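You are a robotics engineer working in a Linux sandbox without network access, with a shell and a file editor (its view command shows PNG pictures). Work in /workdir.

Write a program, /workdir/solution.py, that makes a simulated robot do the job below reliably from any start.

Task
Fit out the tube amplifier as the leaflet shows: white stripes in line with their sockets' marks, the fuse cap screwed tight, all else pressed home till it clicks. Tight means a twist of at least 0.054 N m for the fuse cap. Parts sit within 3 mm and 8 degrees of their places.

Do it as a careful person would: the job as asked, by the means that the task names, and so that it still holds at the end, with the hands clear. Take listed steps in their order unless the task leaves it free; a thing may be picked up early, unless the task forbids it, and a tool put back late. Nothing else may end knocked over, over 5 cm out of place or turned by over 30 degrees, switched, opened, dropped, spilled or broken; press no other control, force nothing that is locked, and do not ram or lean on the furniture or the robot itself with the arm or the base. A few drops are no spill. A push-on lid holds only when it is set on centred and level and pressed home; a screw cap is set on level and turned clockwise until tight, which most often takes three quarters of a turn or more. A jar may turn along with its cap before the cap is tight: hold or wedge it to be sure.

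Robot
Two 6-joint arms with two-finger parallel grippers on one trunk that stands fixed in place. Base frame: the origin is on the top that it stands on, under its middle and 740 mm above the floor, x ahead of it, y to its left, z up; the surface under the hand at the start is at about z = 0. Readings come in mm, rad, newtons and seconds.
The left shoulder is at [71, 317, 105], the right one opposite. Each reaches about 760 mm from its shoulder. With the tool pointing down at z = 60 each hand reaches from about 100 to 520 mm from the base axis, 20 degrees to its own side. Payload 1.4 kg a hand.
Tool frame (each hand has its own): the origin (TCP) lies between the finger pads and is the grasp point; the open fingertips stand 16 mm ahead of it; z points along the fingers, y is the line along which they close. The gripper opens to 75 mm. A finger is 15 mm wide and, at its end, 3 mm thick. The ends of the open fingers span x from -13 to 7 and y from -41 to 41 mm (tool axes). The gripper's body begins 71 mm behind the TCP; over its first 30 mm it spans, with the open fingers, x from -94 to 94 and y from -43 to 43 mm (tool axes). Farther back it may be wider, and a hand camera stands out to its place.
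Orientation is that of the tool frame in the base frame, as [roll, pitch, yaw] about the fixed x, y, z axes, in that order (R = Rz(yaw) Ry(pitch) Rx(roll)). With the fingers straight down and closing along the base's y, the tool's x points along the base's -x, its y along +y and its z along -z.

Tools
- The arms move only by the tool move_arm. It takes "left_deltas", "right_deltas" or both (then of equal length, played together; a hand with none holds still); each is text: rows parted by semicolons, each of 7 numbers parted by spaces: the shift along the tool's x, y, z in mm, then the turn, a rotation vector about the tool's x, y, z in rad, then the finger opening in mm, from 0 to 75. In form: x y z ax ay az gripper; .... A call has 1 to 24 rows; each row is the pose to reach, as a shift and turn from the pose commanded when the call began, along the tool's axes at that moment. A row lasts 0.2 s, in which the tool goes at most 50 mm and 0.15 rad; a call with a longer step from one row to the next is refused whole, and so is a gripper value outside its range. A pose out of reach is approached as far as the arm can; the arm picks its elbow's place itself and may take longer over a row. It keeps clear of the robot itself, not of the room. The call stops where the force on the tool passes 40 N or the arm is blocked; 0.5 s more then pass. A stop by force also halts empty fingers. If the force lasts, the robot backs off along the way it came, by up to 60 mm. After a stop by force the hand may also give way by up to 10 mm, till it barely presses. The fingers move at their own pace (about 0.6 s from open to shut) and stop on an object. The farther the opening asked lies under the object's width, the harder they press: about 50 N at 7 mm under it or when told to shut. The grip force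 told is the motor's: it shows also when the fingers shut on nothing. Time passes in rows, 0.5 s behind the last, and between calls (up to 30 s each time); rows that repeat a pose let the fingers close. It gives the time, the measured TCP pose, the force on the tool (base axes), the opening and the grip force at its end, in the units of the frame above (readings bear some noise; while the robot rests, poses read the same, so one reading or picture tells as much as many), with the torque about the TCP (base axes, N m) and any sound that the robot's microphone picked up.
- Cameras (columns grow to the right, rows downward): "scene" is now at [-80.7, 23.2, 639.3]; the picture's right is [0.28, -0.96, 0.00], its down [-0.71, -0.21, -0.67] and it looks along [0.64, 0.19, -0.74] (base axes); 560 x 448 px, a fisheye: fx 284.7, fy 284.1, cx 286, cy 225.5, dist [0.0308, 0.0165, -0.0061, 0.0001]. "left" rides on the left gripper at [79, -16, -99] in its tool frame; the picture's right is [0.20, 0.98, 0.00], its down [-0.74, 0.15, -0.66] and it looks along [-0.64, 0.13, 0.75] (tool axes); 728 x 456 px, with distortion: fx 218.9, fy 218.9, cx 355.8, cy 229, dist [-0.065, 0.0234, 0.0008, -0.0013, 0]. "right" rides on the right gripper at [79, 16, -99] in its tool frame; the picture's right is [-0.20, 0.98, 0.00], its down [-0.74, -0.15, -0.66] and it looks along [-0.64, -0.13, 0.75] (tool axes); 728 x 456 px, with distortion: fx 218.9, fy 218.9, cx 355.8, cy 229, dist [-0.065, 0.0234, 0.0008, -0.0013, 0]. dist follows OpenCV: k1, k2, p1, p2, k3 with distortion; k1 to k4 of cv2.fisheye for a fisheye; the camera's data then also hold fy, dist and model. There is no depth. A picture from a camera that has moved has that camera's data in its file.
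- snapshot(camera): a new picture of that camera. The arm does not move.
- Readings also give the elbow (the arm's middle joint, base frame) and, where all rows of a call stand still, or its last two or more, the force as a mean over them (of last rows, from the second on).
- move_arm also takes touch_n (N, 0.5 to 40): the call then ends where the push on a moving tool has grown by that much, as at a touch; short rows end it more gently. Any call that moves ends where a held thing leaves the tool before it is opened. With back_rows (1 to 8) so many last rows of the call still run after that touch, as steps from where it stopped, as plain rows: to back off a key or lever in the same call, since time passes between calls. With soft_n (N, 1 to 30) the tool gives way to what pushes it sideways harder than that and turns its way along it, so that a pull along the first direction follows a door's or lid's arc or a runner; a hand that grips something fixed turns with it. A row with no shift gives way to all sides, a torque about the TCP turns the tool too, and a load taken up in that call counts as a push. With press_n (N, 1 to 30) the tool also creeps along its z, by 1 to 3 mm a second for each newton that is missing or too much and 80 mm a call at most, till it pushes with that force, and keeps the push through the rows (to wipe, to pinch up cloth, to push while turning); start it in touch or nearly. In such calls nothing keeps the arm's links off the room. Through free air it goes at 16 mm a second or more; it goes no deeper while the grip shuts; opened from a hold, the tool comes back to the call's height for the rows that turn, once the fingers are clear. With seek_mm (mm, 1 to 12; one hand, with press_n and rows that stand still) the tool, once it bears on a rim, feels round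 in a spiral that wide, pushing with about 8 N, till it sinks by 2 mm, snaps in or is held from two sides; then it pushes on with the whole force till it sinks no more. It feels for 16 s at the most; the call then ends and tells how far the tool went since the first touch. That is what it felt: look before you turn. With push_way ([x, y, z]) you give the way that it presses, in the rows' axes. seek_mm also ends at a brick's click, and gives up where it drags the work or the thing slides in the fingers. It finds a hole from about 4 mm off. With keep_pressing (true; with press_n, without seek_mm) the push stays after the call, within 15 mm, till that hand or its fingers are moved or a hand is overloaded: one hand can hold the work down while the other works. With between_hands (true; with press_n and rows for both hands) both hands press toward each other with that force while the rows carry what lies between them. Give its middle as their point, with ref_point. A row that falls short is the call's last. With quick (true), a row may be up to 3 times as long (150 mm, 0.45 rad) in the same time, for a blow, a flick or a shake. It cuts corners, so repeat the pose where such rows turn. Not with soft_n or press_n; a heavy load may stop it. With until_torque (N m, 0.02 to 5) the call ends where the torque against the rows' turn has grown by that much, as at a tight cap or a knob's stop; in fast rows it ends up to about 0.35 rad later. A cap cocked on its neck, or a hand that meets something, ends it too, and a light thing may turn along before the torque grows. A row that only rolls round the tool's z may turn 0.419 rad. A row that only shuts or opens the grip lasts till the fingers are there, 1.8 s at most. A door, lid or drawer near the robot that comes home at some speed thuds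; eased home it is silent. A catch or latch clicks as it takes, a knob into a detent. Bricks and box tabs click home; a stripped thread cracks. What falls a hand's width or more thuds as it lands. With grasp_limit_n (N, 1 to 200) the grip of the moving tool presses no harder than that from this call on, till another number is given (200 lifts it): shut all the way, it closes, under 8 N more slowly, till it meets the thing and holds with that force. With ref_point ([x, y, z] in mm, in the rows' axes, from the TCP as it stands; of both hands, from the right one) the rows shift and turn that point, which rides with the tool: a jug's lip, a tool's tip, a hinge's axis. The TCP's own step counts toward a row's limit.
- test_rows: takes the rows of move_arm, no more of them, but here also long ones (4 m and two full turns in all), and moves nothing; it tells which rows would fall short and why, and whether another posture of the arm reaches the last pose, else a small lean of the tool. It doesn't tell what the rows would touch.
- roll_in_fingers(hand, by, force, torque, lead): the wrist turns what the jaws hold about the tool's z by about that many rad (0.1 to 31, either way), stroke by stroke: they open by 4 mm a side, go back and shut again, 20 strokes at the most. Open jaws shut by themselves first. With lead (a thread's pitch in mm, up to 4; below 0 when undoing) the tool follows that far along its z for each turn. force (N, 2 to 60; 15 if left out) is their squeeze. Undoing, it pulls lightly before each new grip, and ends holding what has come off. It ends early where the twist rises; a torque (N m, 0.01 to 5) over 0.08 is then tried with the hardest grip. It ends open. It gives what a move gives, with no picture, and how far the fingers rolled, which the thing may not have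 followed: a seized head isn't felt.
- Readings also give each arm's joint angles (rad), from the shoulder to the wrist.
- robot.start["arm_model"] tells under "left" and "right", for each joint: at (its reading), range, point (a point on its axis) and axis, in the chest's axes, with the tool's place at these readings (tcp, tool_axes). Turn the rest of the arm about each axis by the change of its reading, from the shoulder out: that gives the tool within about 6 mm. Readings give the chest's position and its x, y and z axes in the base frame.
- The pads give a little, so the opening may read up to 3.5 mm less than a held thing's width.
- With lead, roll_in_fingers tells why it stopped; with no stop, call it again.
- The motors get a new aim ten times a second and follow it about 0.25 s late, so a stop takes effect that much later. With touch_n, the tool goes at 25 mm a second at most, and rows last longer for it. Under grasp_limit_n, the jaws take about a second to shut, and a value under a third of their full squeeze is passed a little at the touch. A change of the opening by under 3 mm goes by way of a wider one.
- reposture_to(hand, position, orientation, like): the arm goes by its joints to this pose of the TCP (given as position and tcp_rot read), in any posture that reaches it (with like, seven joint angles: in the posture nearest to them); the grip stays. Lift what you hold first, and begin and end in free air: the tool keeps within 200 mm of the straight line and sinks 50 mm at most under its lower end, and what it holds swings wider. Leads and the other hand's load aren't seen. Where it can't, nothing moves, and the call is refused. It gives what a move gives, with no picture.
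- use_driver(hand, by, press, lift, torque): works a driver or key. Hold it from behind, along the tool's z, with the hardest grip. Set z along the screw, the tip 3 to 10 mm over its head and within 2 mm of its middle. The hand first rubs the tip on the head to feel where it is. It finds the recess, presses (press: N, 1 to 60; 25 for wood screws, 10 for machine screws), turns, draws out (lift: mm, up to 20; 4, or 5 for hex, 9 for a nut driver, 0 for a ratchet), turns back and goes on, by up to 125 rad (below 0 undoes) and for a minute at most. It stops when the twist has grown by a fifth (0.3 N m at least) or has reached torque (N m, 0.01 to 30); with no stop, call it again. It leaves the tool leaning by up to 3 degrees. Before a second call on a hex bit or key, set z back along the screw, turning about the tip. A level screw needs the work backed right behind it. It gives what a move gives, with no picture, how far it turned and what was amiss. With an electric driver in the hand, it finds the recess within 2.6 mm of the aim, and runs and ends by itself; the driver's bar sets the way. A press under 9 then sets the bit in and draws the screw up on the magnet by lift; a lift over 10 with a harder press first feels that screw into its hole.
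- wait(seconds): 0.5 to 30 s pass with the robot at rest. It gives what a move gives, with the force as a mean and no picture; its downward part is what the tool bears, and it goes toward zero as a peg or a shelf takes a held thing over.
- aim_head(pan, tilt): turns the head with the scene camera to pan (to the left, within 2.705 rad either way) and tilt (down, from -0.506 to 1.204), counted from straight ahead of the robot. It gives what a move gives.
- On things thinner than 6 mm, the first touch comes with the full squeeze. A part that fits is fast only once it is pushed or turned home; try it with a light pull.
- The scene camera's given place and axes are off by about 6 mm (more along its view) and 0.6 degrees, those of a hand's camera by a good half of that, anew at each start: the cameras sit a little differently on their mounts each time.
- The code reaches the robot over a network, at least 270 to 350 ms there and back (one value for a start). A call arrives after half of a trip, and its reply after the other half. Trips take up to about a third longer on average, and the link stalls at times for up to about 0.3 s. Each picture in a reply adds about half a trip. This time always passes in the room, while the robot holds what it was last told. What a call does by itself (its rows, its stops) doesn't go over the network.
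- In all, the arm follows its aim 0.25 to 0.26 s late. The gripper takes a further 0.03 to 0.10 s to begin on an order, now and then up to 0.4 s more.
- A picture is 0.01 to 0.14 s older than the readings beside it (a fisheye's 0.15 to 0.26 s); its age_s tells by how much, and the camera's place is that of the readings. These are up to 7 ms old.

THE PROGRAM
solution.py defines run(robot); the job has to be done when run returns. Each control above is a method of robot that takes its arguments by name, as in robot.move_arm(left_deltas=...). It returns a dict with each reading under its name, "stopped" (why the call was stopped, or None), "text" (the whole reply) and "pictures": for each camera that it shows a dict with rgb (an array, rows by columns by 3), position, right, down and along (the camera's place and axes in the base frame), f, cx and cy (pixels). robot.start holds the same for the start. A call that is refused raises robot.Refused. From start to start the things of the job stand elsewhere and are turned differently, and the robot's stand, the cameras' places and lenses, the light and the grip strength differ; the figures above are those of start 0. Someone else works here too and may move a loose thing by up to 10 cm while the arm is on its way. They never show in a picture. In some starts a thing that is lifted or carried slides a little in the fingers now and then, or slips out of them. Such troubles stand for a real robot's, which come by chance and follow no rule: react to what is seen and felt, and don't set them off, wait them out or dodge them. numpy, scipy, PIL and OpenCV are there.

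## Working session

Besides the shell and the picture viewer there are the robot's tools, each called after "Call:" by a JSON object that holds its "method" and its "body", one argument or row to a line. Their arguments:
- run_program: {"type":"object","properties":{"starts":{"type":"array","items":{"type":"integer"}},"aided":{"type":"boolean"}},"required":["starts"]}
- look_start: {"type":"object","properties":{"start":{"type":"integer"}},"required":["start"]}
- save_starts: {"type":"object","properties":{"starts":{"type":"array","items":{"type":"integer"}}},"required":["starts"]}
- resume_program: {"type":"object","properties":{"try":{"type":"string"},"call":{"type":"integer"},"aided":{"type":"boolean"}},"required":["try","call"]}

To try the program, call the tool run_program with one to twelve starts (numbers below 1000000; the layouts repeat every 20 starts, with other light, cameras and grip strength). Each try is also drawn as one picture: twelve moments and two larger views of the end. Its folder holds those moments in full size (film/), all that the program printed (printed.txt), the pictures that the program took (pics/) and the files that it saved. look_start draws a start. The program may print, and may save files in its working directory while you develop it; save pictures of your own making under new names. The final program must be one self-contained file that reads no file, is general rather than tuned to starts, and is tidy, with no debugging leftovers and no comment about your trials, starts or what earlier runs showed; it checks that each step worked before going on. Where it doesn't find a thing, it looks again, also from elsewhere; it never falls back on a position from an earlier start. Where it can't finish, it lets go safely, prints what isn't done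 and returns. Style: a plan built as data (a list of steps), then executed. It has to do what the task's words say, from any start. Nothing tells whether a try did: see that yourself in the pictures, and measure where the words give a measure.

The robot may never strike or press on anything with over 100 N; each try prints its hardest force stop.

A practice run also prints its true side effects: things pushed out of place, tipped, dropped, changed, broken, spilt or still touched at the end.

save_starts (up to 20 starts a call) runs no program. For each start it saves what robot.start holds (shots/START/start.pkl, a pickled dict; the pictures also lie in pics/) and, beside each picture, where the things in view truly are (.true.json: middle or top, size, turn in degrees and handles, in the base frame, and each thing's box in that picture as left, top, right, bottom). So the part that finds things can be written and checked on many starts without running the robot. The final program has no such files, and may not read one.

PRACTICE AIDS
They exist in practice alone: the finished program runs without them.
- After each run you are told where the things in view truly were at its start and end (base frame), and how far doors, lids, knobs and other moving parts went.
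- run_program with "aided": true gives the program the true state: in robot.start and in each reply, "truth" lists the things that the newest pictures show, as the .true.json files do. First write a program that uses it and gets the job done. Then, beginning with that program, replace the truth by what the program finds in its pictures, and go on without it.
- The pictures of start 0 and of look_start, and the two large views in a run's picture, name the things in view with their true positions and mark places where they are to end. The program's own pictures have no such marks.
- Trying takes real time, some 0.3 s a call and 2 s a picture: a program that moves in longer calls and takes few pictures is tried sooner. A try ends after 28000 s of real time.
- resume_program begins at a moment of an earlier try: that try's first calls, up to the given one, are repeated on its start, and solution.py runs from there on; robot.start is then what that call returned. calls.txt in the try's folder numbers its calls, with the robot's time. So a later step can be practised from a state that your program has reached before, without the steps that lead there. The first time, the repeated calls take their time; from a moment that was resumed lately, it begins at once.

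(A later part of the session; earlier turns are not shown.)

```bash
cd /workdir && cat src/c_kit.py src/d_arm.py
```

```text
# ---------------------------------------------------------------- the kit (x to the back, y to the left)

def cap_of(radius, base, rise, pieces=4):
    """The profile of a rounded top."""
    return [(radius * np.cos(a), base + rise * np.sin(a)) for a in np.linspace(0, np.pi / 2, pieces + 1)[1:]]


DECK = 46.
BOARD = 8.
FUSE_HOLDER, PILOT = (-60, 110.2), (-60.2, 45)
SHAFTS = [(-60, -20), (-60, -80)]
SMALL_SOCKETS = [(-9, 115.2), (-9, 63.1), (-9, 11)]
OCTAL_SOCKETS = [(54, 30), (54, -30), (-3, -45), (-11, -108)]

CHASSIS = [
    Block((-83.7, 83.7), (-138.8, 138.8), (0, DECK), 't'),
    Block((41.3, 67.3), (73.7, 133.3), (DECK, 107.6), 'tub'), Block((31, 77), (79, 128), (DECK, 103), ''),
    Block((41.2, 67.1), (-133, -79.4), (DECK, 94.8), 'tub'), Block((31, 77), (-128, -85), (DECK, 90), ''),
    Round([(7.8, DECK), (7.8, 65.9)], [(7.8, DECK), (7.8, 65.9), (4.65, 65.9)], at=FUSE_HOLDER),
    Round([(8.75, DECK), (8.75, 55.6)], [(8.75, DECK), (8.75, 55.6), (5.6, 55.6)], at=PILOT),
    *[Round([(2.85, 49), (2.85, 61.3)], [(2.85, 61.3)], at=at) for at in SHAFTS],
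    *[Round([(12.5, DECK), (12.5, 59.6)], [(12.5, DECK)], [(11.8, 59.6)], at=at) for at in SMALL_SOCKETS],
    *[Round([(16.3, DECK), (16.3, 57.1)], [(16.3, DECK), (16.3, 57.1), (5.8, 57.1)], at=at) for at in OCTAL_SOCKETS]]
LEFT_TRAY = [
    Block((-49.6, 249.5), (-119.5, 119.5), (0, BOARD), 't'), Block((-48.1, -33.9), (-42.7, 42.7), (7.9, 8.1), 't'),
    Block((54.8, 85.2), (-85.2, 85.2), (BOARD, 16), 't'), Block((-13.1, 13.1), (-43.1, -16.9), (BOARD, 15.8), 't'),
    Block((-11.6, 11.6), (78.4, 101.6), (BOARD, 19.8), 't')]
RIGHT_TRAY = [
    Block((-64.6, 234.5), (-119.5, 119.5), (0, BOARD), 't'), Block((-63.1, -48.9), (-42.7, 42.7), (7.9, 8.1), 't'),
    Block((66.5, 103.2), (-103, 103), (BOARD, 21.8), 't'),
    *[Round([(10.4, 21), (10.4, 21.8)], [(10.4, 21.8)], at=(85, y), sides=False) for y in (85, 25, -30, -85)]]


class Kind:
    """A kind of part; its frame has the origin at its foot and, if it has one, the white stripe towards -x.

    The fingers take it at grip_at above its foot, where it is width thick, with force newtons.
    heights: those of its socket, as a Seat takes them.
    """

    def __init__(self, solids, width, grip_at, force, heights, keyed=False, most_lean=65):
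        self.solids, self.width, self.grip_at, self.force = solids, width, grip_at, force
        self.heights, self.keyed, self.most_lean = heights, keyed, most_lean
        self.height = max(s.profile[-1, 1] for s in solids)
        self.radius = max(s.profile[:, 0].max() for s in solids)


def cylinder(radius, bottom, top, **more):
    return Round([(radius, bottom), (radius, top)], [(radius, bottom), (radius, top)], **more)


def octal(base_top, body, width, grip_at):
    solids = [Round([(4, 0), (4, 11.9)], sides=False), cylinder(BASE_RADIUS, 11.9, base_top), *body]
    return Kind(solids, width, grip_at, 30, (57.1, 57.1, 47), keyed=True)


BASE_RADIUS, STRIPE_RADIUS = 15.65, 16.35
FUSE = Kind([Round([(3.05, 0), (3.05, 31), (2.7, 31.5)], [(3.1, 0), (3.1, 5.8), (3.1, 26.2), (2.75, 31.45)])],
            6.2, 26, 12, (66, 66, 51))
FUSE_FALL = 5.      # the fingers end above the fuse's holder, so it slides down the last bit by itself
BULB = Kind([cylinder(4.3, 1, 12.4), Round([(5.45, 15), (5.45, 22.5)] + cap_of(5.45, 22.5, 5.5, 3), clear=True)],
            11, 22.5, 15, (55.6, 55.6, 46))
DOME = Kind([Round([(11.8, 0), (11.8, 9)], [(11.9, .5)]),
             Round([(11.3, 9), (11.3, 28)] + cap_of(11.3, 28, 10), [(11.35, 9)])],
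            22.5, 20, 22, (74, 55.6, 46))
CAP = Kind([Round([(11.25, 0), (11.3, 22.4), (9, 24)], [(11.25, .6), (11.15, 22.4)])],
           22.5, 14, 20, (78, 66, 63), most_lean=0)
CAP_TIGHT_AT, PITCH = 60., 1.3
KNOB = Kind([Round([(13.4, 0), (13.4, 18), (9.7, 20.3)], [(13.4, .55), (13.45, 18), (7.9, 20.25)])],
            26.5, 13, 25, (61.3, 61.3, 49))
SMALL_TUBE = Kind([Round([(6, 0), (6, 8)], sides=False),
                   Round([(5, 19), (5, 37)], [(8.5, 18.4), (8.5, 37.6)], sides=False),
                   Round([(10.3, 8), (10.3, 43)] + cap_of(10.3, 43, 9) + [(1, 55)], [(10.35, 8.55)], clear=True)],
                  20.6, 30, 22, (59.6, 55, 47))
SHIELD = Kind([Round([(14.7, 0), (14.6, 60.2)], [(14.7, .3), (14.6, 60), (4.7, 60.6)])],
              29.2, 42, 25, (102, 59.6, 46))
RECTIFIER = octal(33, [Round([(9, 45), (9, 68)], [(12.2, 44.1), (12.2, 71.7)], sides=False),
                       Round([(14.4, 34), (14.4, 77)] + cap_of(14.4, 77, 10), clear=True)], 28.6, 60)
CAPACITOR = octal(33.4, [cylinder(17.45, 33.2, 85.9)], 34.8, 62)
OUTPUT_TUBE = octal(33.5, [Round([(9.5, 49), (9.5, 80)], [(11.7, 48), (11.7, 83.4)], sides=False),
                           Round([(15, 35), (15.8, 40), (19.3, 61), (19.3, 72), (13.4, 87), (13.3, 100), (5, 108)],
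                                 clear=True)], 38.6, 66)

# Each part's name, kind and socket; then its tray, and its place and turn (degrees) there.
KIT = [
    ('bulb', BULB, PILOT, 'left', (0, -30, BOARD), 0),
    ('fuse', FUSE, FUSE_HOLDER, 'left', (0, 90, BOARD), 0),
    ('dome', DOME, PILOT, 'left', (0, -90, BOARD), 0),
    ('fuse cap', CAP, FUSE_HOLDER, 'left', (0, 30, BOARD), 0),
    ('knob 1', KNOB, SHAFTS[0], 'right', (0, 40, BOARD), 0),
    ('knob 2', KNOB, SHAFTS[1], 'right', (0, -40, BOARD), 0),
    ('small tube 1', SMALL_TUBE, SMALL_SOCKETS[2], 'left', (70, -70, 10), 0),
    ('small tube 2', SMALL_TUBE, SMALL_SOCKETS[1], 'left', (70, 0, 10), 0),
    ('small tube 3', SMALL_TUBE, SMALL_SOCKETS[0], 'left', (70, 70, 10), 0),
    ('shield 1', SHIELD, SMALL_SOCKETS[2], 'left', (140, -70, BOARD), 0),
    ('shield 2', SHIELD, SMALL_SOCKETS[1], 'left', (140, 0, BOARD), 0),
    ('shield 3', SHIELD, SMALL_SOCKETS[0], 'left', (140, 70, BOARD), 0),
    ('rectifier', RECTIFIER, OCTAL_SOCKETS[0], 'right', (85, 85, 10), 35),
    ('capacitor', CAPACITOR, OCTAL_SOCKETS[1], 'right', (85, 25, 10), -50),
    ('output tube 1', OUTPUT_TUBE, OCTAL_SOCKETS[3], 'right', (85, -85, 10), 60),
    ('output tube 2', OUTPUT_TUBE, OCTAL_SOCKETS[2], 'right', (85, -30, 10), -25)]


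class Station:
    """The chassis or a tray, standing level on the table, somewhere within area (x and y ranges)."""

    def __init__(self, name, solids, area):
        self.name, self.solids, self.area, self.pose = name, solids, area, np.eye(4)

    def height_at(self, places):
        """The height of its flats at these places (its own x and y); nought beside it."""
        blocks = [s for s in self.solids if isinstance(s, Block)]
        return np.max([((places > b.lo[:2]) & (places < b.hi[:2])).all(1) * b.hi[2] for b in blocks], 0)


class Seat:
    """A place for an upright part in a station: its foot is free above free, meets a rim at rim and ends at home."""

    def __init__(self, station, place, free, rim, home):
        self.station, self.place = station, np.array(place, float)
        self.free, self.rim, self.home, self.flat = free, rim, home, rim == home

    def in_base(self, turned=0., height=None, off=(0, 0)):
        """The part's pose on this seat's axis, or off beside it."""
        return self.station.pose @ flat_pose(*(self.place + off), self.home if height is None else height, turned)


class Part:
    """A loose part. seat: where it stands (None in the hand), at first its store and at last its socket."""

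    def __init__(self, name, kind, socket, store, yaw=0.):
        self.name, self.kind, self.socket, self.store = name, kind, socket, store
        self.fitted = self.astray = self.stripe_seen = False
        self.hand, self.grip, self.shunned = None, None, []     # the arm and grip chosen last, and those that failed
        self.settle(store, np.radians(yaw))

    def settle(self, seat, turned=0., height=None):
        """Notes that it stands in this seat; its pose is kept in the frame of the seat's station."""
        self.seat, self.pose = seat, inverse(seat.station.pose) @ seat.in_base(turned, height)

    @property
    def station(self):
        return self.seat and self.seat.station

    def in_base(self):
        return self.station.pose @ self.pose


class Bench:
    """What stands on the table. The parts begin in their trays' holders; pictures confirm or correct that."""

    def __init__(self):
        self.chassis = Station('chassis', CHASSIS, ((160, 500), (-60, 340)))
        left = Station('left tray', LEFT_TRAY, ((90, 400), (280, 640)))
        right = Station('right tray', RIGHT_TRAY, ((90, 400), (-440, -60)))
        self.stations, self.fixtures = [self.chassis, left, right], []
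        self.parts = {}
        for name, kind, socket, tray, (x, y, z), yaw in KIT:
            tray = left if tray == 'left' else right
            rim = tray.height_at(np.array([(x, y)]))[0]
            seats = Seat(self.chassis, socket, *kind.heights), Seat(tray, (x, y), rim, rim, z)
            self.parts[name] = Part(name, kind, *seats, yaw)

    def parts_at(self, station, but=()):
        return [(p.pose, p.kind.solids) for p in self.parts.values() if p.station is station and p not in but]

    def ground(self, places):
        """The height of the table, or of the flat of a station, at these places."""
        points = np.c_[places, np.zeros(len(places))]
        return np.max([s.height_at(apply(inverse(s.pose), points)[:, :2]) for s in self.stations], 0)

    def spot(self, place):
        """A seat on whatever lies at this place (x and y in the base frame), as one of the nearest station."""
        point = np.r_[place, self.ground([place])]
        station = min(self.stations, key=lambda s: s.solids[0].distance(apply(inverse(s.pose), point)))
        return Seat(station, apply(inverse(station.pose), point)[:2], *[point[2]] * 3)

    def obstacles(self, but=()):
        found = [(s.pose, s.solids) for s in self.stations] + self.fixtures
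        return found + [(p.in_base(), p.kind.solids) for p in self.parts.values() if p.station and p not in but]


# ---------------------------------------------------------------- the gripper (tool frame)

# One finger's corners and the edges that its own camera sees; y counts from its inner face.
FINGER = np.array([(6.5, 0, 17), (-7, 0, 16), (6.5, 2.5, 17), (-7, 2.5, 16), (6.6, 7.5, -12), (-30, 7.5, -12),
                   (7, 1, -52), (7, 25, -52), (-64, 25, -52), (7, 25, -70), (7, 1, -70), (-80, 2, -70), (-80, 25, -70)])
FINGER_EDGES = [((6.54, 2.82, 14.4), (6.61, 7.23, -10.35)), ((6.62, 8.13, -13.35), (6.79, 21.35, -45.34)),
                ((-8.23, -.08, 12.24), (-39.95, 1.5, -23.57)), ((3.5, .16, 16.09), (-5.44, -.12, 14.34))]
PAD = np.array([-.5, 0, 8.])      # the middle of the grip
PALM = np.array([(x, y, z) for x in (8, -94) for y in (-48, 48) for z in (-66, -100)], float)


def fingers(opening):
    return [(FINGER + (0, opening / 2, 0)) * (1, side, 1) for side in (1, -1)]


def finger_edges(opening):
    rows = []
    for side in (1, -1):
        for ends in FINGER_EDGES:
            a, b = (np.array(ends) + (0, opening / 2, 0)) * (1, side, 1)
            t = np.linspace(0, 1, int(np.linalg.norm(b - a) / 1.2))[:, None]
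            rows.append(np.c_[a + t * (b - a), 0 * t + unit(b - a), 0 * t])
    return np.vstack(rows)


def hand_balls(opening, camera):
    """Balls (centre, radius) that fill the fingers, the palm, the wrist and the camera."""
    finger = []
    for z in np.arange(14, -66, -6.):
        back, thick = np.interp(-z, (-16, 70), (-7, -80)), np.interp(-z, (-17, 12, 52), (2.5, 7.5, 25))
        r = max(thick / 2, 2.)
        count = max(2, int((6.5 - back) / (2 * r + 3)) + 1)
        finger += [(x, opening / 2 + r, z, r) for x in np.linspace(6.5 - r, back + r, count)]
        finger += [(x, opening / 2 + y, z, 2) for x in (4.5, back - 1) for y in (2, 2 * r - 1) if r > 3]
    body = [(x, y, -84, 18) for x in (-9, -32, -55, -78) for y in (-32, -11, 11, 32)]
    body += [(x, y, -71, 4) for x, y in grid((-92, 6, 14), (-45, 45, 15)) if x in (-92, 6) or abs(y) == 45]
    wrist = [(-44, 0, -125, 36), (-44, 0, -165, 40), (-90, 0, -165, 36)]
    stalk = [(*(camera * (1 - t) + t * np.array([-20, 0, -120])), 9) for t in np.linspace(.2, .9, 5)]
    finger = np.array(finger)
    return np.vstack([finger, finger * (1, -1, 1, 1), body, wrist, stalk, (*camera, 21)])


def stripe_angle(picture, view):
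    """By how much to turn an octal base from view for its white stripe to lie as seen; None if that doesn't show.

    The nearer the stripe is to the base's outline, the less it tells, and the less of the difference is taken.
    """
    eye, aside = inverse(view)[:3, 3], np.radians(np.arange(-76, 76.1, .5))
    angles = np.arctan2(eye[1], eye[0]) + aside
    points = np.stack(np.broadcast_arrays(STRIPE_RADIUS * np.cos(angles), STRIPE_RADIUS * np.sin(angles),
                                          np.arange(14, 30.)[:, None]), 2)
    white = np.percentile(picture.colours(picture.project(apply(view, points))).min(2), 30, axis=0)
    smooth = np.convolve(white, np.ones(21) / 21, 'same')
    rise = smooth - np.maximum(np.roll(smooth, 26), np.roll(smooth, -26))
    k = 26 + np.argmax(rise[26:-26])
    if rise[k] < 20 or abs(aside[k]) > np.radians(60):
        return None
    near = slice(k - 22, k + 23)
    weight = np.clip((white[near] - smooth[k]) / rise[k] + .7, 0, .4)
    return wrap(weight @ angles[near] / weight.sum() - np.pi) * np.cos(aside[k]) ** 2


def part_balls(kind):
    """Balls that fill a part."""
    r = kind.radius
    return np.array([(0, 0, z, r) for z in np.linspace(.6 * r, kind.height - .6 * r, int(kind.height / r) + 1)])


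def clearance(tools, balls, obstacles):
    """For each tool pose, the least gap between the balls and the table or an obstacle."""
    centres = balls[:, :3] @ tools[:, :3, :3].transpose(0, 2, 1) + tools[:, None, :3, 3]
    gaps = centres[..., 2] - balls[:, 3]
    radii = np.broadcast_to(balls[:, 3], gaps.shape)
    low = gaps < 200
    points, radii, least = centres[low], radii[low], gaps[low]
    for T, solids in obstacles:
        local = apply(inverse(T), points)
        near = np.flatnonzero(np.hypot(local[:, 0], local[:, 1]) < (320 if isinstance(solids[0], Block) else 140))
        for s in solids:
            least[near] = np.minimum(least[near], s.distance(local[near]) - radii[near])
    gaps[low] = least
    return gaps.min(1)


# ---------------------------------------------------------------- the arms

JOINTS = [0, 1, 3, 4, 5, 6]                              # the six of the seven readings that move
FRICTION = np.array([3., 7., 4., 4., 5., 4.5]) / 1000    # rad by which a moving joint trails its aim
EASE = .2                                                # rad by which a hand in free air may lean to reach
STIFFNESS = np.array([80., 80., 80., 10., 10., 10.])     # N m per rad between a joint and its aim


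def leaning(place, heading, lean):
    """A tool pose: the fingers point down and, by lean, towards heading; they close level."""
    return pose(place, turn((0, 0, heading)) @ turn((0, -lean, 0)) @ np.diag([-1., 1., -1.]))


def heading_of(tools):
    return np.arctan2(-tools[..., 0, 1], tools[..., 1, 1])


def between(a, b, count):
    """count poses from a (left out) to b, on a straight line."""
    way = turn_vector(a[:3, :3].T @ b[:3, :3])
    return [pose(a[:3, 3] + t * (b[:3, 3] - a[:3, 3]), a[:3, :3] @ turn(t * way))
            for t in np.arange(1, count + 1) / count]


class Kinematics:
    """An arm's geometry; joint angles and poses come in stacks."""

    def __init__(self, model, chest):
        self.at, self.limits = np.array(model['at'])[JOINTS], np.array(model['range'])[JOINTS]
        self.points, self.axes = np.array(model['point'])[JOINTS] + chest, unit(np.array(model['axis'])[JOINTS])
        u, _, vt = np.linalg.svd(np.array(model['tool_axes']).T)
        self.tool = pose(np.array(model['tcp']) + chest, u @ vt)
        self.base = self.points[0]

    def forward(self, q):
        """Tool poses and Jacobians (base frame)."""
        q = np.atleast_2d(q)
        T = np.tile(np.eye(4), (len(q), 1, 1))
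        axes, points = [], []
        for axis, point, angle in zip(self.axes, self.points, (q - self.at).T):
            axes.append(T[:, :3, :3] @ axis)
            points.append(T[:, :3, :3] @ point + T[:, :3, 3])
            link = np.tile(np.eye(4), (len(q), 1, 1))
            link[:, :3, :3] = Rotation.from_rotvec(angle[:, None] * axis).as_matrix()
            link[:, :3, 3] = point - link[:, :3, :3] @ point
            T = T @ link
        T = T @ self.tool
        axes, points = np.stack(axes, 1), np.stack(points, 1)
        return T, np.concatenate([np.cross(axes, T[:, None, :3, 3] - points), axes], 2).transpose(0, 2, 1)

    def bearing(self, place):
        return np.arctan2(place[..., 1] - self.base[1], place[..., 0] - self.base[0])

    def solve(self, tools, near=None):
        """Joint angles for these poses, and whether they reach them."""
        tools = np.array(tools).reshape(-1, 4, 4)
        q = np.tile([0, .3, 1.5, .9, 1.57, 0] if near is None else near, (len(tools), 1))
        if near is None:
            q[:, 0] = self.bearing(tools[:, :3, 3]) * self.axes[0, 2]
        for _ in range(25):
            T, J = self.forward(q)
            twist = Rotation.from_matrix(tools[:, :3, :3] @ T[:, :3, :3].transpose(0, 2, 1)).as_rotvec()
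            miss = np.c_[tools[:, :3, 3] - T[:, :3, 3], 200 * twist]
            if np.abs(miss).max() < .005:
                break
            J[:, 3:] *= 200
            Jt = J.transpose(0, 2, 1)
            step = np.linalg.solve(Jt @ J + 30 * np.eye(6), Jt @ miss[..., None])[..., 0]
            q = q + step / np.maximum(1, np.abs(step).max(1, keepdims=True) / .5)
        return q, np.abs(miss).max(1) < .5

    def room(self, q):
        """How far the joints stay from their ends, and the elbow from being straight."""
        return (np.minimum(q - self.limits[:, 0], self.limits[:, 1] - q) - (0, 0, .25, 0, 0, 0)).min(1)


class Trouble(Exception):
    """A step did not work."""


class Lost(Trouble):
    """A station is not where it was."""

    def __init__(self, station):
        super().__init__(f'the {station.name} is not where it was')
        self.station = station


class Arm:
    """One arm. Its true pose is that of the joints' readings plus their offsets, with a local correction."""

    def __init__(self, robot, name):
        self.robot, self.name = robot, name
        self.kin = Kinematics(robot.start['arm_model'][name], np.array(robot.start['chest position']))
        self.offsets, self.local, self.sag = np.zeros(6), np.eye(4), np.zeros(6)
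        self.held, self.snaps, self.travelled, self.stopped = None, 0, True, False
        self.taken = self.hold = np.eye(4)      # the held part's pose in the tool: as gripped, and as last seen
        self.note(robot.start)
        self.aim, self.opening = self.joints.copy(), min(self.width, 75.)
        self.mount = inverse(self.read) @ Picture(robot.start['pictures'][name]).told
        self.mount_known = False

    def note(self, reply):
        axes = Rotation.from_euler('xyz', reply[self.name + '_tcp_rot']).as_matrix()
        self.read = pose(reply[self.name + '_position'], axes)
        self.joints = self.kin.solve(self.read, np.array(reply[self.name + '_joint angles'])[JOINTS])[0][0]
        self.width, self.twist = reply[self.name + '_grip_width'], reply[self.name + '_torque'][2]
        self.snaps += any(line.startswith('heard') and ('snap' in line or 'click' in line)
                          for line in reply.get('text', '').splitlines())

    def modelled(self):
        """The tool's pose by the joint offsets alone."""
        return self.kin.forward(self.joints + self.offsets)[0][0]

    @property
    def tool(self):
        return self.modelled() @ self.local

    def joints_for(self, tools):
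        """The joint readings at which the tool truly has these poses, and the room left to the joints' ends."""
        q, reached = self.kin.solve(np.array(tools).reshape(-1, 4, 4) @ inverse(self.local))
        return q - self.offsets, np.where(reached, self.kin.room(q - self.offsets), -1.)

    def outward(self, tools, lean):
        """These poses with the fingers leaning further away from the arm's base."""
        bearing, result = self.kin.bearing(tools[..., :3, 3]), tools.copy()
        axis = np.stack([np.sin(bearing), -np.cos(bearing), 0 * bearing], -1)
        result[..., :3, :3] = Rotation.from_rotvec(lean * axis).as_matrix() @ tools[..., :3, :3]
        return result

    def eased(self, tool, most=EASE):
        """A pose in free air, leaning outward as far as the wrist needs to reach it."""
        tries = [self.outward(tool, lean) for lean in np.arange(0, most + .01, .04)]
        room = self.joints_for(tries)[1]
        return tries[np.argmax(np.minimum(room, .08))]

    def play(self, aims, opening=None, **options):
        """Sends the joints through these aims, a row each, or more rows where one would be too long."""
        self.opening = self.opening if opening is None else min(opening, 75.)
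        aims = np.array([self.aim, *aims])
        poses, rows = self.kin.forward(aims)[0], []
        for a, b, start, end in zip(aims, aims[1:], poses, poses[1:]):
            way = step_of(inverse(start) @ end)
            count = int(max(np.linalg.norm(way[:3]) / 38, np.linalg.norm(way[3:]) / .125)) + 1
            rows += list(np.linspace(a, b, count + 1)[1:])
        for first in range(0, len(rows), 24):
            chunk = rows[first:first + 24]
            start, *poses = self.kin.forward([self.aim, *chunk])[0]
            text = '; '.join('%.3f %.3f %.3f %.5f %.5f %.5f %.2f' % (*step_of(inverse(start) @ T), self.opening)
                             for T in poses)
            try:
                reply = self.robot.move_arm(**{self.name + '_deltas': text}, **options)
            except self.robot.Refused as refusal:
                raise Trouble(f'a move of the {self.name} hand was refused: {refusal}')
            self.note(reply)
            stop = reply['stopped'] or next((key for key in reply if 'out of reach' in key), None)
            self.aim = self.joints.copy() if stop else chunk[-1]
            if stop:
                self.stopped = True
                raise Trouble(stop)
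            if self.held and not self.grips(self.held.kind):
                raise Trouble(f'the {self.held.name} left the fingers')

    def reset_aim(self):
        """After a stop the robot's own aim is not known: sets it to where the hand is, which must be free air."""
        angles, self.aim, self.sag = np.zeros(7), self.joints.copy(), np.zeros(6)
        angles[JOINTS], orientation = self.joints, Rotation.from_matrix(self.read[:3, :3]).as_euler('xyz')
        try:
            self.note(self.robot.reposture_to(hand=self.name, position=self.read[:3, 3].tolist(),
                                              orientation=orientation.tolist(), like=angles.tolist()))
            self.stopped = False
        except self.robot.Refused as refusal:
            print(f"the {self.name} hand's aim could not be set: {refusal}")

    def line(self, goal, pace, start=None):
        """Joint angles along a straight line to a true pose, pace mm apart at most."""
        start = self.tool if start is None else start
        way = step_of(inverse(start) @ goal)
        count = int(max(np.linalg.norm(way[:3]) / pace, np.linalg.norm(way[3:]) / .1)) + 1
        q, room = self.joints_for(between(start, goal, count))
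        if room.min() < 0:
            raise Trouble(f"a place is out of the {self.name} hand's reach")
        return q

    def glide(self, goal, pace=6.):
        """Goes straight to a true pose; joints that move are led by their friction."""
        path = self.line(goal, pace)
        change = path[-1] - self.joints
        lead = np.where(np.abs(change) > .003, np.sign(change) * FRICTION + self.sag, self.aim - self.joints)
        self.play(np.vstack([path, path[-1], path[-1]]) + lead)

    def miss(self, goal):
        """How far the tool is from a pose: sideways and in height."""
        miss = (goal - self.tool)[:3, 3]
        return np.hypot(*miss[:2]), abs(miss[2])

    def approach(self, goal, along=-UP, within=.7, tries=3):
        """Comes to a true pose along a direction.

        Each joint first backs off, then runs one way only: so its friction is known, and it can go straight on.
        """
        q, beyond = self.joints_for([goal, pose(4 * along) @ goal])[0]
        way = np.where(beyond > q, 1., -1.)
        back = way * (2 * FRICTION + .006)
        for _ in range(tries):
            top = self.eased(pose(-max((goal - self.tool)[:3, 3] @ along, 0) * along) @ goal)
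            across, lead = self.line(top, 8.), way * FRICTION + self.sag
            turning = across[-1] - np.outer([1, 1, .6, .3, .1], back)
            self.play(np.vstack([across - back, turning, self.line(goal, 6., top), q, q]) + lead)
            self.sag = np.clip(self.sag + .6 * (self.aim - self.joints - lead), -.016, .016)
            sideways, height = self.miss(goal)
            if sideways < within and height < 1 + within:
                break

    def pushing(self, force, point):
        """By how much the aims must lead the joints for the tool to push with just this force at this point."""
        J, lever = self.kin.forward(self.joints + self.offsets)[1][0], point - self.tool[:3, 3]
        return J.T @ np.r_[force, np.cross(lever, force)] / 1000 / STIFFNESS

    def relax(self):
        """Takes the load off the joints."""
        self.play(np.linspace(self.aim, self.joints + self.sag, 5)[1:])

    def shut(self, force):
        self.play([self.joints + self.sag] * 6, 0., grasp_limit_n=force)

    def open(self, opening):
        self.held = None
        self.play([self.aim] * 3, opening)

    def grips(self, kind):
        """Whether the shut fingers have something as thick as this kind between them."""
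        return kind.width - 4 < self.width < kind.width + 2.5

    def picture(self):
        picture = Picture(self.robot.snapshot(camera=self.name)['pictures'][self.name])
        if not self.mount_known and self.width > 60:
            self.find_mount(picture)
        for points in fingers(self.width) + [PALM]:
            picture.cover(apply(inverse(self.mount), points), 2)
        return picture

    def find_mount(self, picture):
        """Finds where the camera sits on the gripper, from the open fingers' edges."""
        view, root, edges = inverse(self.mount), np.diag(spread(4., .25)), finger_edges(self.width)
        fit = Fit(picture, view, lambda _: edges, root, search(picture, view, lambda _: edges, root, (4., 2.5, 1.5)))
        if fit.support > .6:
            self.mount, self.mount_known = inverse(fit.view), True

    def balls(self, opening):
        """Balls that fill the hand and what it holds."""
        if not self.held:
            return hand_balls(opening, self.mount[:3, 3])
        load = part_balls(self.held.kind)
        return np.vstack([hand_balls(self.width, self.mount[:3, 3]), np.c_[apply(self.hold, load[:, :3]), load[:, 3]]])
```

```bash
cd /workdir && cat src/e_cell.py
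```

```text
# ---------------------------------------------------------------- seeing and moving

SEEN = .45      # the share of a model's edges that a picture must show for the thing to count as found
STILL = .4      # the same for a part that was there a moment ago
FAINT = .25     # and for one that sits in its holder, where the fingers will tell
STANDING = np.diag(spread((1.5, 1.5, .4), (.7, .7, .01)))       # how far a standing part may be off


class Cell:
    """The robot at its bench. Sightings refine the stations' poses and the arms' joint offsets."""

    def __init__(self, robot):
        self.robot, self.bench = robot, Bench()
        self.left, self.right = self.arms = [Arm(robot, 'left'), Arm(robot, 'right')]
        self.bench.fixtures = [(flat_pose(*arm.kin.base[:2]), [cylinder(64, 0, 135)]) for arm in self.arms]
        self.bench.fixtures.append((flat_pose(-20, 0), [cylinder(35, 0, 700)]))
        joints = np.radians([1., 1.5, 1.5, 2., 2., 3.])
        self.doubt = np.diag(np.r_[joints, joints, np.zeros(9)] ** 2)

    # ---- the scene camera

    def locate(self, station, picture):
        """Looks for a station in a picture of the scene camera; tells whether it is there."""
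        shown, camera = [(np.eye(4), station.solids)] + self.bench.parts_at(station), inverse(picture.told)

        def edges_at(view):
            return seen_edges(shown, [], inverse(view)[:3, 3], 4.)

        places = grid((*station.area[0], 12), (*station.area[1], 12), (-.7, .7, .07))
        rows = edges_at(camera @ flat_pose(*places[:, :2].mean(0)))
        scores = sweep(picture, camera @ flat_poses(places), rows, picture.nearness(3.))
        fine, found = picture.nearness(1.2), []
        for place in best_places(places, scores, 6, 25):
            views = camera @ flat_poses(place + grid((-12, 12, 3), (-12, 12, 3), (-.08, .08, .02)))
            view = views[np.argmax(sweep(picture, views, edges_at(views[len(views) // 2]), fine, 300))]
            view = Fit(picture, view, edges_at, np.diag(spread(4., (.4, .4, 1.2))), sigmas=(1.5, 1., .7)).view
            found.append((sweep(picture, view[None], edges_at(view), fine, 1000)[0], picture.told @ view))
        score, T = max(found, key=lambda f: f[0])
        if score > .38:
            station.pose, k = flat_pose(*T[:2, 3], 0, yaw_of(T)), 12 + 3 * self.bench.stations.index(station)
            self.doubt[k:k + 3], self.doubt[:, k:k + 3] = 0, 0
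            self.doubt[k:k + 3, k:k + 3] = np.diag([8., 8., np.radians(1.)]) ** 2
        return score > .38

    def locate_all(self, stations, picture=None):
        """Finds these stations with the scene camera, turning the head and the arms aside for another view."""
        for view in [None] * bool(picture) + [(.2, 1., 0), (.6, .9, .5), (-.2, .9, .5), (.2, .8, 1.)]:
            if view:
                if view[2]:
                    for arm in self.arms:
                        self.park(arm, view[2])
                self.robot.aim_head(pan=view[0], tilt=view[1])
                picture = Picture(self.robot.snapshot(camera='scene')['pictures']['scene'])
            stations = [station for station in stations if not self.locate(station, picture)]
            if not stations:
                return
        raise Trouble('the %s is not to be seen' % stations[0].name)

    # ---- the hands' cameras

    def sighting_slopes(self, arm, station):
        """How the tool's pose in a station (as a step of the tool) depends on the offsets and that station's pose."""
        slopes, tool = np.zeros((6, 21)), arm.modelled()
        J, back = arm.kin.forward(arm.joints + arm.offsets)[1][0], tool[:3, :3].T
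        i, j = 6 * self.arms.index(arm), 12 + 3 * self.bench.stations.index(station)
        slopes[:, i:i + 6] = np.vstack([back @ J[:3], back @ J[3:]])
        slopes[:, j:j + 3] = -carried(inverse(tool) @ station.pose, np.eye(6)[:, [0, 1, 5]])
        return slopes

    def learn(self, arm, station, tool_in_station):
        """A Kalman step for the joint offsets and the stations' poses."""
        slopes = self.sighting_slopes(arm, station)
        miss = step_of(inverse(arm.modelled()) @ station.pose @ tool_in_station)
        gain = self.doubt @ slopes.T @ np.linalg.inv(slopes @ self.doubt @ slopes.T + np.diag(spread(2., .7) ** 2))
        change = gain @ miss
        self.doubt = self.doubt - gain @ slopes @ self.doubt
        for k, each in enumerate(self.arms):
            each.offsets = each.offsets + change[6 * k:6 * k + 6]
        for each, (x, y, yaw) in zip(self.bench.stations, change[12:].reshape(3, 3)):
            each.pose = each.pose @ flat_pose(x, y, 0, yaw)

    def sight(self, arm, station, picture, but=()):
        """Finds the station in a hand's picture and corrects the tool's pose by it; but: parts not to rely on."""
        shown = [(np.eye(4), station.solids)] + self.bench.parts_at(station, but)
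        tool, fresh = inverse(station.pose) @ arm.tool, arm.travelled
        blockers = [(p.pose, p.kind.solids) for p in but if p.station is station]
        if arm.held:
            blockers.append((tool @ arm.hold, arm.held.kind.solids))
        slopes = self.sighting_slopes(arm, station)
        doubt = np.diag(spread(2., .8) ** 2) + (slopes @ self.doubt @ slopes.T if fresh else 0)
        root, view = carried(tool, np.linalg.cholesky(doubt)), inverse(tool @ arm.mount)

        def edges_at(view):
            return seen_edges(shown, blockers, inverse(view)[:3, 3])

        fit = Fit(picture, view, edges_at, root)
        for wider, count, good in ((1.5, 2500, .68), (3., 12000, .55)):
            if fit.support < good:
                start = search(picture, view, edges_at, wider * root, count=count)
                fits = [Fit(picture, view, edges_at, wider * root, start, (first, 1., .7)) for first in (1.5, 2.5)]
                fit = max(fit, *fits, key=lambda f: f.support)
        if fit.support > SEEN and fit.count > 100:
            tool = inverse(arm.mount @ fit.view)
            if fresh:
                self.learn(arm, station, tool)
            arm.local, arm.travelled = inverse(arm.modelled()) @ station.pose @ tool, False
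            return fit
        return None

    def look(self, arm, station, but=()):
        """Takes a picture and corrects the tool's pose by the station in it."""
        for _ in range(2):
            picture = arm.picture()
            if self.sight(arm, station, picture, but):
                return picture
        raise Lost(station)

    def views_of(self, arm, part):
        """Pictures of a part's place: from here, if that is near, then from higher up and from both sides."""
        place = part.in_base()[:3, 3]
        if arm.miss(part.in_base())[0] < 110:
            yield self.look(arm, part.station, [part])
        for aside, back in ((0, 40), (.3, 0), (-.3, 0), (0, -40)):
            self.hover(arm, place, back, aside)
            yield self.look(arm, part.station, [part])

    def fit_part(self, arm, picture, part, at, root, start=None):
        """Fits a part near a pose in the base frame; returns the fit and the pose that it gives."""
        camera, back = arm.tool @ arm.mount, inverse(at)
        around = [(back @ s.pose, s.solids) for s in self.bench.stations]
        others = [(back @ p.in_base(), p.kind.solids) for p in self.bench.parts.values()
                  if p.station and p is not part and not any(s.clear for s in p.kind.solids)]

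        def edges_at(view):
            return seen_edges([(np.eye(4), part.kind.solids)], others, inverse(view)[:3, 3], 1., around)

        view = inverse(camera) @ at
        fit = Fit(picture, view, edges_at, root, start and start(view, edges_at))
        return fit, camera @ fit.view

    def confirm(self, arm, picture, part):
        """Whether the part is where it is thought to be; corrects the place of one that stands free a little."""
        fit, at = self.fit_part(arm, picture, part, part.in_base(), STANDING)
        if part.seat.flat and fit.support > SEEN:
            middle = np.array([0, 0, part.kind.grip_at])
            shift = apply(at, middle) - apply(part.in_base(), middle)
            part.pose = inverse(part.station.pose) @ pose(shift * (1, 1, 0)) @ part.in_base()
        return fit.support > (SEEN if part.seat.flat else FAINT)

    def misses(self, arm, picture, part):
        """Whether the picture shows a part's place well, but not the part."""
        fit, _ = self.fit_part(arm, picture, part, part.in_base(), STANDING)
        return fit.count > 60 and fit.support < STILL

    def find(self, arm, picture, part, least=.5):
        """Looks for a part that stands somewhere near its last place; tells whether it was found."""
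        camera, last = arm.tool @ arm.mount, part.in_base()
        places = last[:2, 3] + grid((-140, 140, 2.5), (-140, 140, 2.5))
        for other in self.bench.parts.values():
            if other.seat and (other is not part or not part.seat.flat):
                apart = np.linalg.norm(places - other.in_base()[:2, 3], axis=1)
                places = places[apart > other.kind.radius + part.kind.radius - 3]
        towards = camera[:2, 3] - places
        places = np.c_[places, np.arctan2(towards[:, 1], towards[:, 0]), self.bench.ground(places)]
        rows = seen_edges([(np.eye(4), part.kind.solids)], [], np.array([110., 0, 130]), 1.)
        views = inverse(camera) @ flat_poses(places[:, :3], places[:, 3])
        scores = sweep(picture, views, rows, picture.nearness(2.), 100)
        root, found = np.diag(spread((2.5, 2.5, .5), (.7, .7, .01))), False
        for x, y, _, z in best_places(places, scores, 8, 6):
            fit, at = self.fit_part(arm, picture, part, flat_pose(x, y, z, yaw_of(last)), root)
            if fit.count > 40 and fit.support > least:
                least, found = fit.support, True
                part.store = Seat(part.station, apply(inverse(part.station.pose), at[:3, 3])[:2], z, z, z)
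                part.settle(part.store, yaw_of(part.pose))
        return found

    def see_hold(self, arm, picture):
        """Corrects the held part's pose in the fingers by the picture, also if it has slid."""
        pad = inverse(arm.taken) @ pose(PAD)
        pad[:3, :3] = turn((0, 0, np.arctan2(-pad[0, 1], pad[1, 1])))
        root, fits = carried(pad, np.diag(spread((.45, .25, .6), (.3, .7, .01)))), []
        for slide in (0, 2.5, 5, 7.5, 10, 12.5, -2.5):
            fit, found = self.fit_part(arm, picture, arm.held, arm.tool @ arm.taken @ pose(-slide * UP), root)
            merit = (fit.support * fit.count + 4.5) / (fit.count + 15) - (.07 if slide else 0)
            fits.append((merit, slide, fit, found))
        _, slide, fit, found = max(fits, key=lambda f: f[0])
        if fit.support > .5 and fit.count > 40:
            arm.hold = inverse(arm.tool) @ found
            arm.taken = arm.hold if slide else arm.taken
        angle = stripe_angle(picture, inverse(arm.mount) @ arm.hold) if arm.held.kind.keyed else None
        if angle is not None:
            arm.hold, arm.taken = (T @ flat_pose(0, 0, 0, angle) for T in (arm.hold, arm.taken))
            arm.held.stripe_seen = True

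    # ---- ways through free air

    def obstacles(self, arm, but=()):
        other = self.arms[arm is self.left].tool
        hand = flat_pose(*apply(other, (-20, 0, -90))[:2], other[2, 3]), [cylinder(80, -20, 300)]
        return self.bench.obstacles(but) + [hand]

    def route(self, arm, goal, opening, wanted=18.):
        """Joint angles along a way to goal that keeps the hand and its load clear of all that is known."""
        start, end = arm.joints, arm.joints_for(goal)[0][0]
        balls, obstacles = arm.balls(opening), self.obstacles(arm)

        def shortfall(stops):
            stops = np.array(stops)
            lengths = np.linalg.norm(np.diff(arm.kin.forward(stops)[0][:, :3, 3], axis=0), axis=1)
            along = np.r_[0, np.cumsum(lengths + 150 * np.abs(np.diff(stops, axis=0)).max(1) + 1e-6)]
            t = np.union1d(np.linspace(0, along[-1], max(8, int(along[-1] / 22))), along)
            q = np.stack([np.interp(t, along, column) for column in stops.T], 1)
            gaps = clearance(arm.kin.forward(q + arm.offsets)[0], balls, obstacles)
            need = np.minimum(wanted, np.minimum(gaps[0] - 1 + .1 * t, gaps[-1] - 1 + .1 * (t[-1] - t)))
            return np.maximum(need - gaps, 0).max()

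        def raised(tool, rise, back):
            bearing = arm.kin.bearing(tool[:3, 3])
            shift = pose((-back * np.cos(bearing), -back * np.sin(bearing), rise))
            q, room = arm.joints_for(arm.eased(shift @ tool, .8))
            return q[0] if room[0] > .05 else None

        best, here = (shortfall([start, end]), [start, end]), arm.tool
        top = max(here[2, 3], goal[2, 3])
        for rise, back in [(0, 0), (30, 0), (60, 0), (30, 50), (90, 0), (60, 70), (120, 0), (100, 110), (150, 50)]:
            if best[0] <= 0:
                break
            vias = [raised(T, top + rise - T[2, 3], back) for T in (here, goal)]
            if all(q is not None for q in vias):
                best = min(best, (shortfall([start, *vias, end]), [start, *vias, end]), key=lambda b: b[0])
        if best[0] > wanted - 6:
            raise Trouble(f'there is no clear way for the {arm.name} hand')
        return best[1]

    def travel(self, arm, goal, opening=None):
        """Takes the hand through free air to a true pose."""
        if arm.stopped:
            arm.reset_aim()
        arm.local, arm.sag, arm.travelled = np.eye(4), arm.sag / 2, True
        if arm.joints_for(goal)[1][0] < .01:
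            raise Trouble(f"a place is out of the {arm.name} hand's reach")
        narrow = min(opening or 75., arm.opening)
        stops = self.route(arm, goal, narrow)
        aims, last = [], arm.kin.forward(arm.aim)[0][0]
        for a, b in zip(stops, stops[1:]):
            angles = np.linspace(a, b, 80)
            for q, T in zip(angles, arm.kin.forward(angles)[0]):
                way = step_of(inverse(last) @ T)
                if np.linalg.norm(way[:3]) > 28 or np.linalg.norm(way[3:]) > .105:
                    aims.append(q)
                    last = T
            aims.append(b)
            last = T
        arm.play(aims + aims[-1:] * 2, narrow)
        if opening and opening > narrow:
            arm.open(opening)

    def stand(self, arm, bearing, reach, height):
        """A pose for the open hand at a bearing from the arm's base: this high, or as high as clears all below."""
        x, y = arm.kin.base[:2] + reach * np.array([np.cos(bearing), np.sin(bearing)])
        for z in height + np.arange(0, 100, 15):
            tool = arm.eased(leaning((x, y, z), bearing, .1), .9)
            if clearance(tool[None], arm.balls(75.), self.bench.obstacles())[0] > 20:
                break
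        return tool

    def hover(self, arm, place, back, aside=0., height=150):
        """Takes the open hand to where it looks down at a place: back from it (mm) and aside (rad)."""
        reach = np.clip(np.linalg.norm((place - arm.kin.base)[:2]) - back, 180, 470)
        self.travel(arm, self.stand(arm, arm.kin.bearing(place) + aside, reach, height), 75.)

    def park(self, arm, further=0.):
        """Takes a hand up and aside, unless it is there."""
        goal = self.stand(arm, (.8 + further) * (1 if arm is self.left else -1), 220, 190)
        if np.linalg.norm((goal - arm.tool)[:3, 3]) > 30:
            self.travel(arm, goal, None if arm.held else 75.)

    def survey(self):
        """Finds the stations, then lets each hand see the chassis and its tray from above."""
        chassis, *trays = self.bench.stations
        self.locate_all(self.bench.stations, Picture(self.robot.start['pictures']['scene']))
        for arm in self.arms:
            arm.glide(arm.eased(pose(max(165 - arm.tool[2, 3], 1) * UP) @ arm.tool, .6), 15.)
        for arm, tray in zip(self.arms, trays):
            for station, aim in ((tray, (40, 0, 0)), (chassis, (-50, 40 if arm is self.left else -130, 0))):
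                for back, height in ((30, 165), (70, 180)):
                    self.hover(arm, apply(station.pose, aim), back, height=height)
                    if self.sight(arm, station, arm.picture()) and arm.mount_known:
                        break
        self.park(self.right)
```

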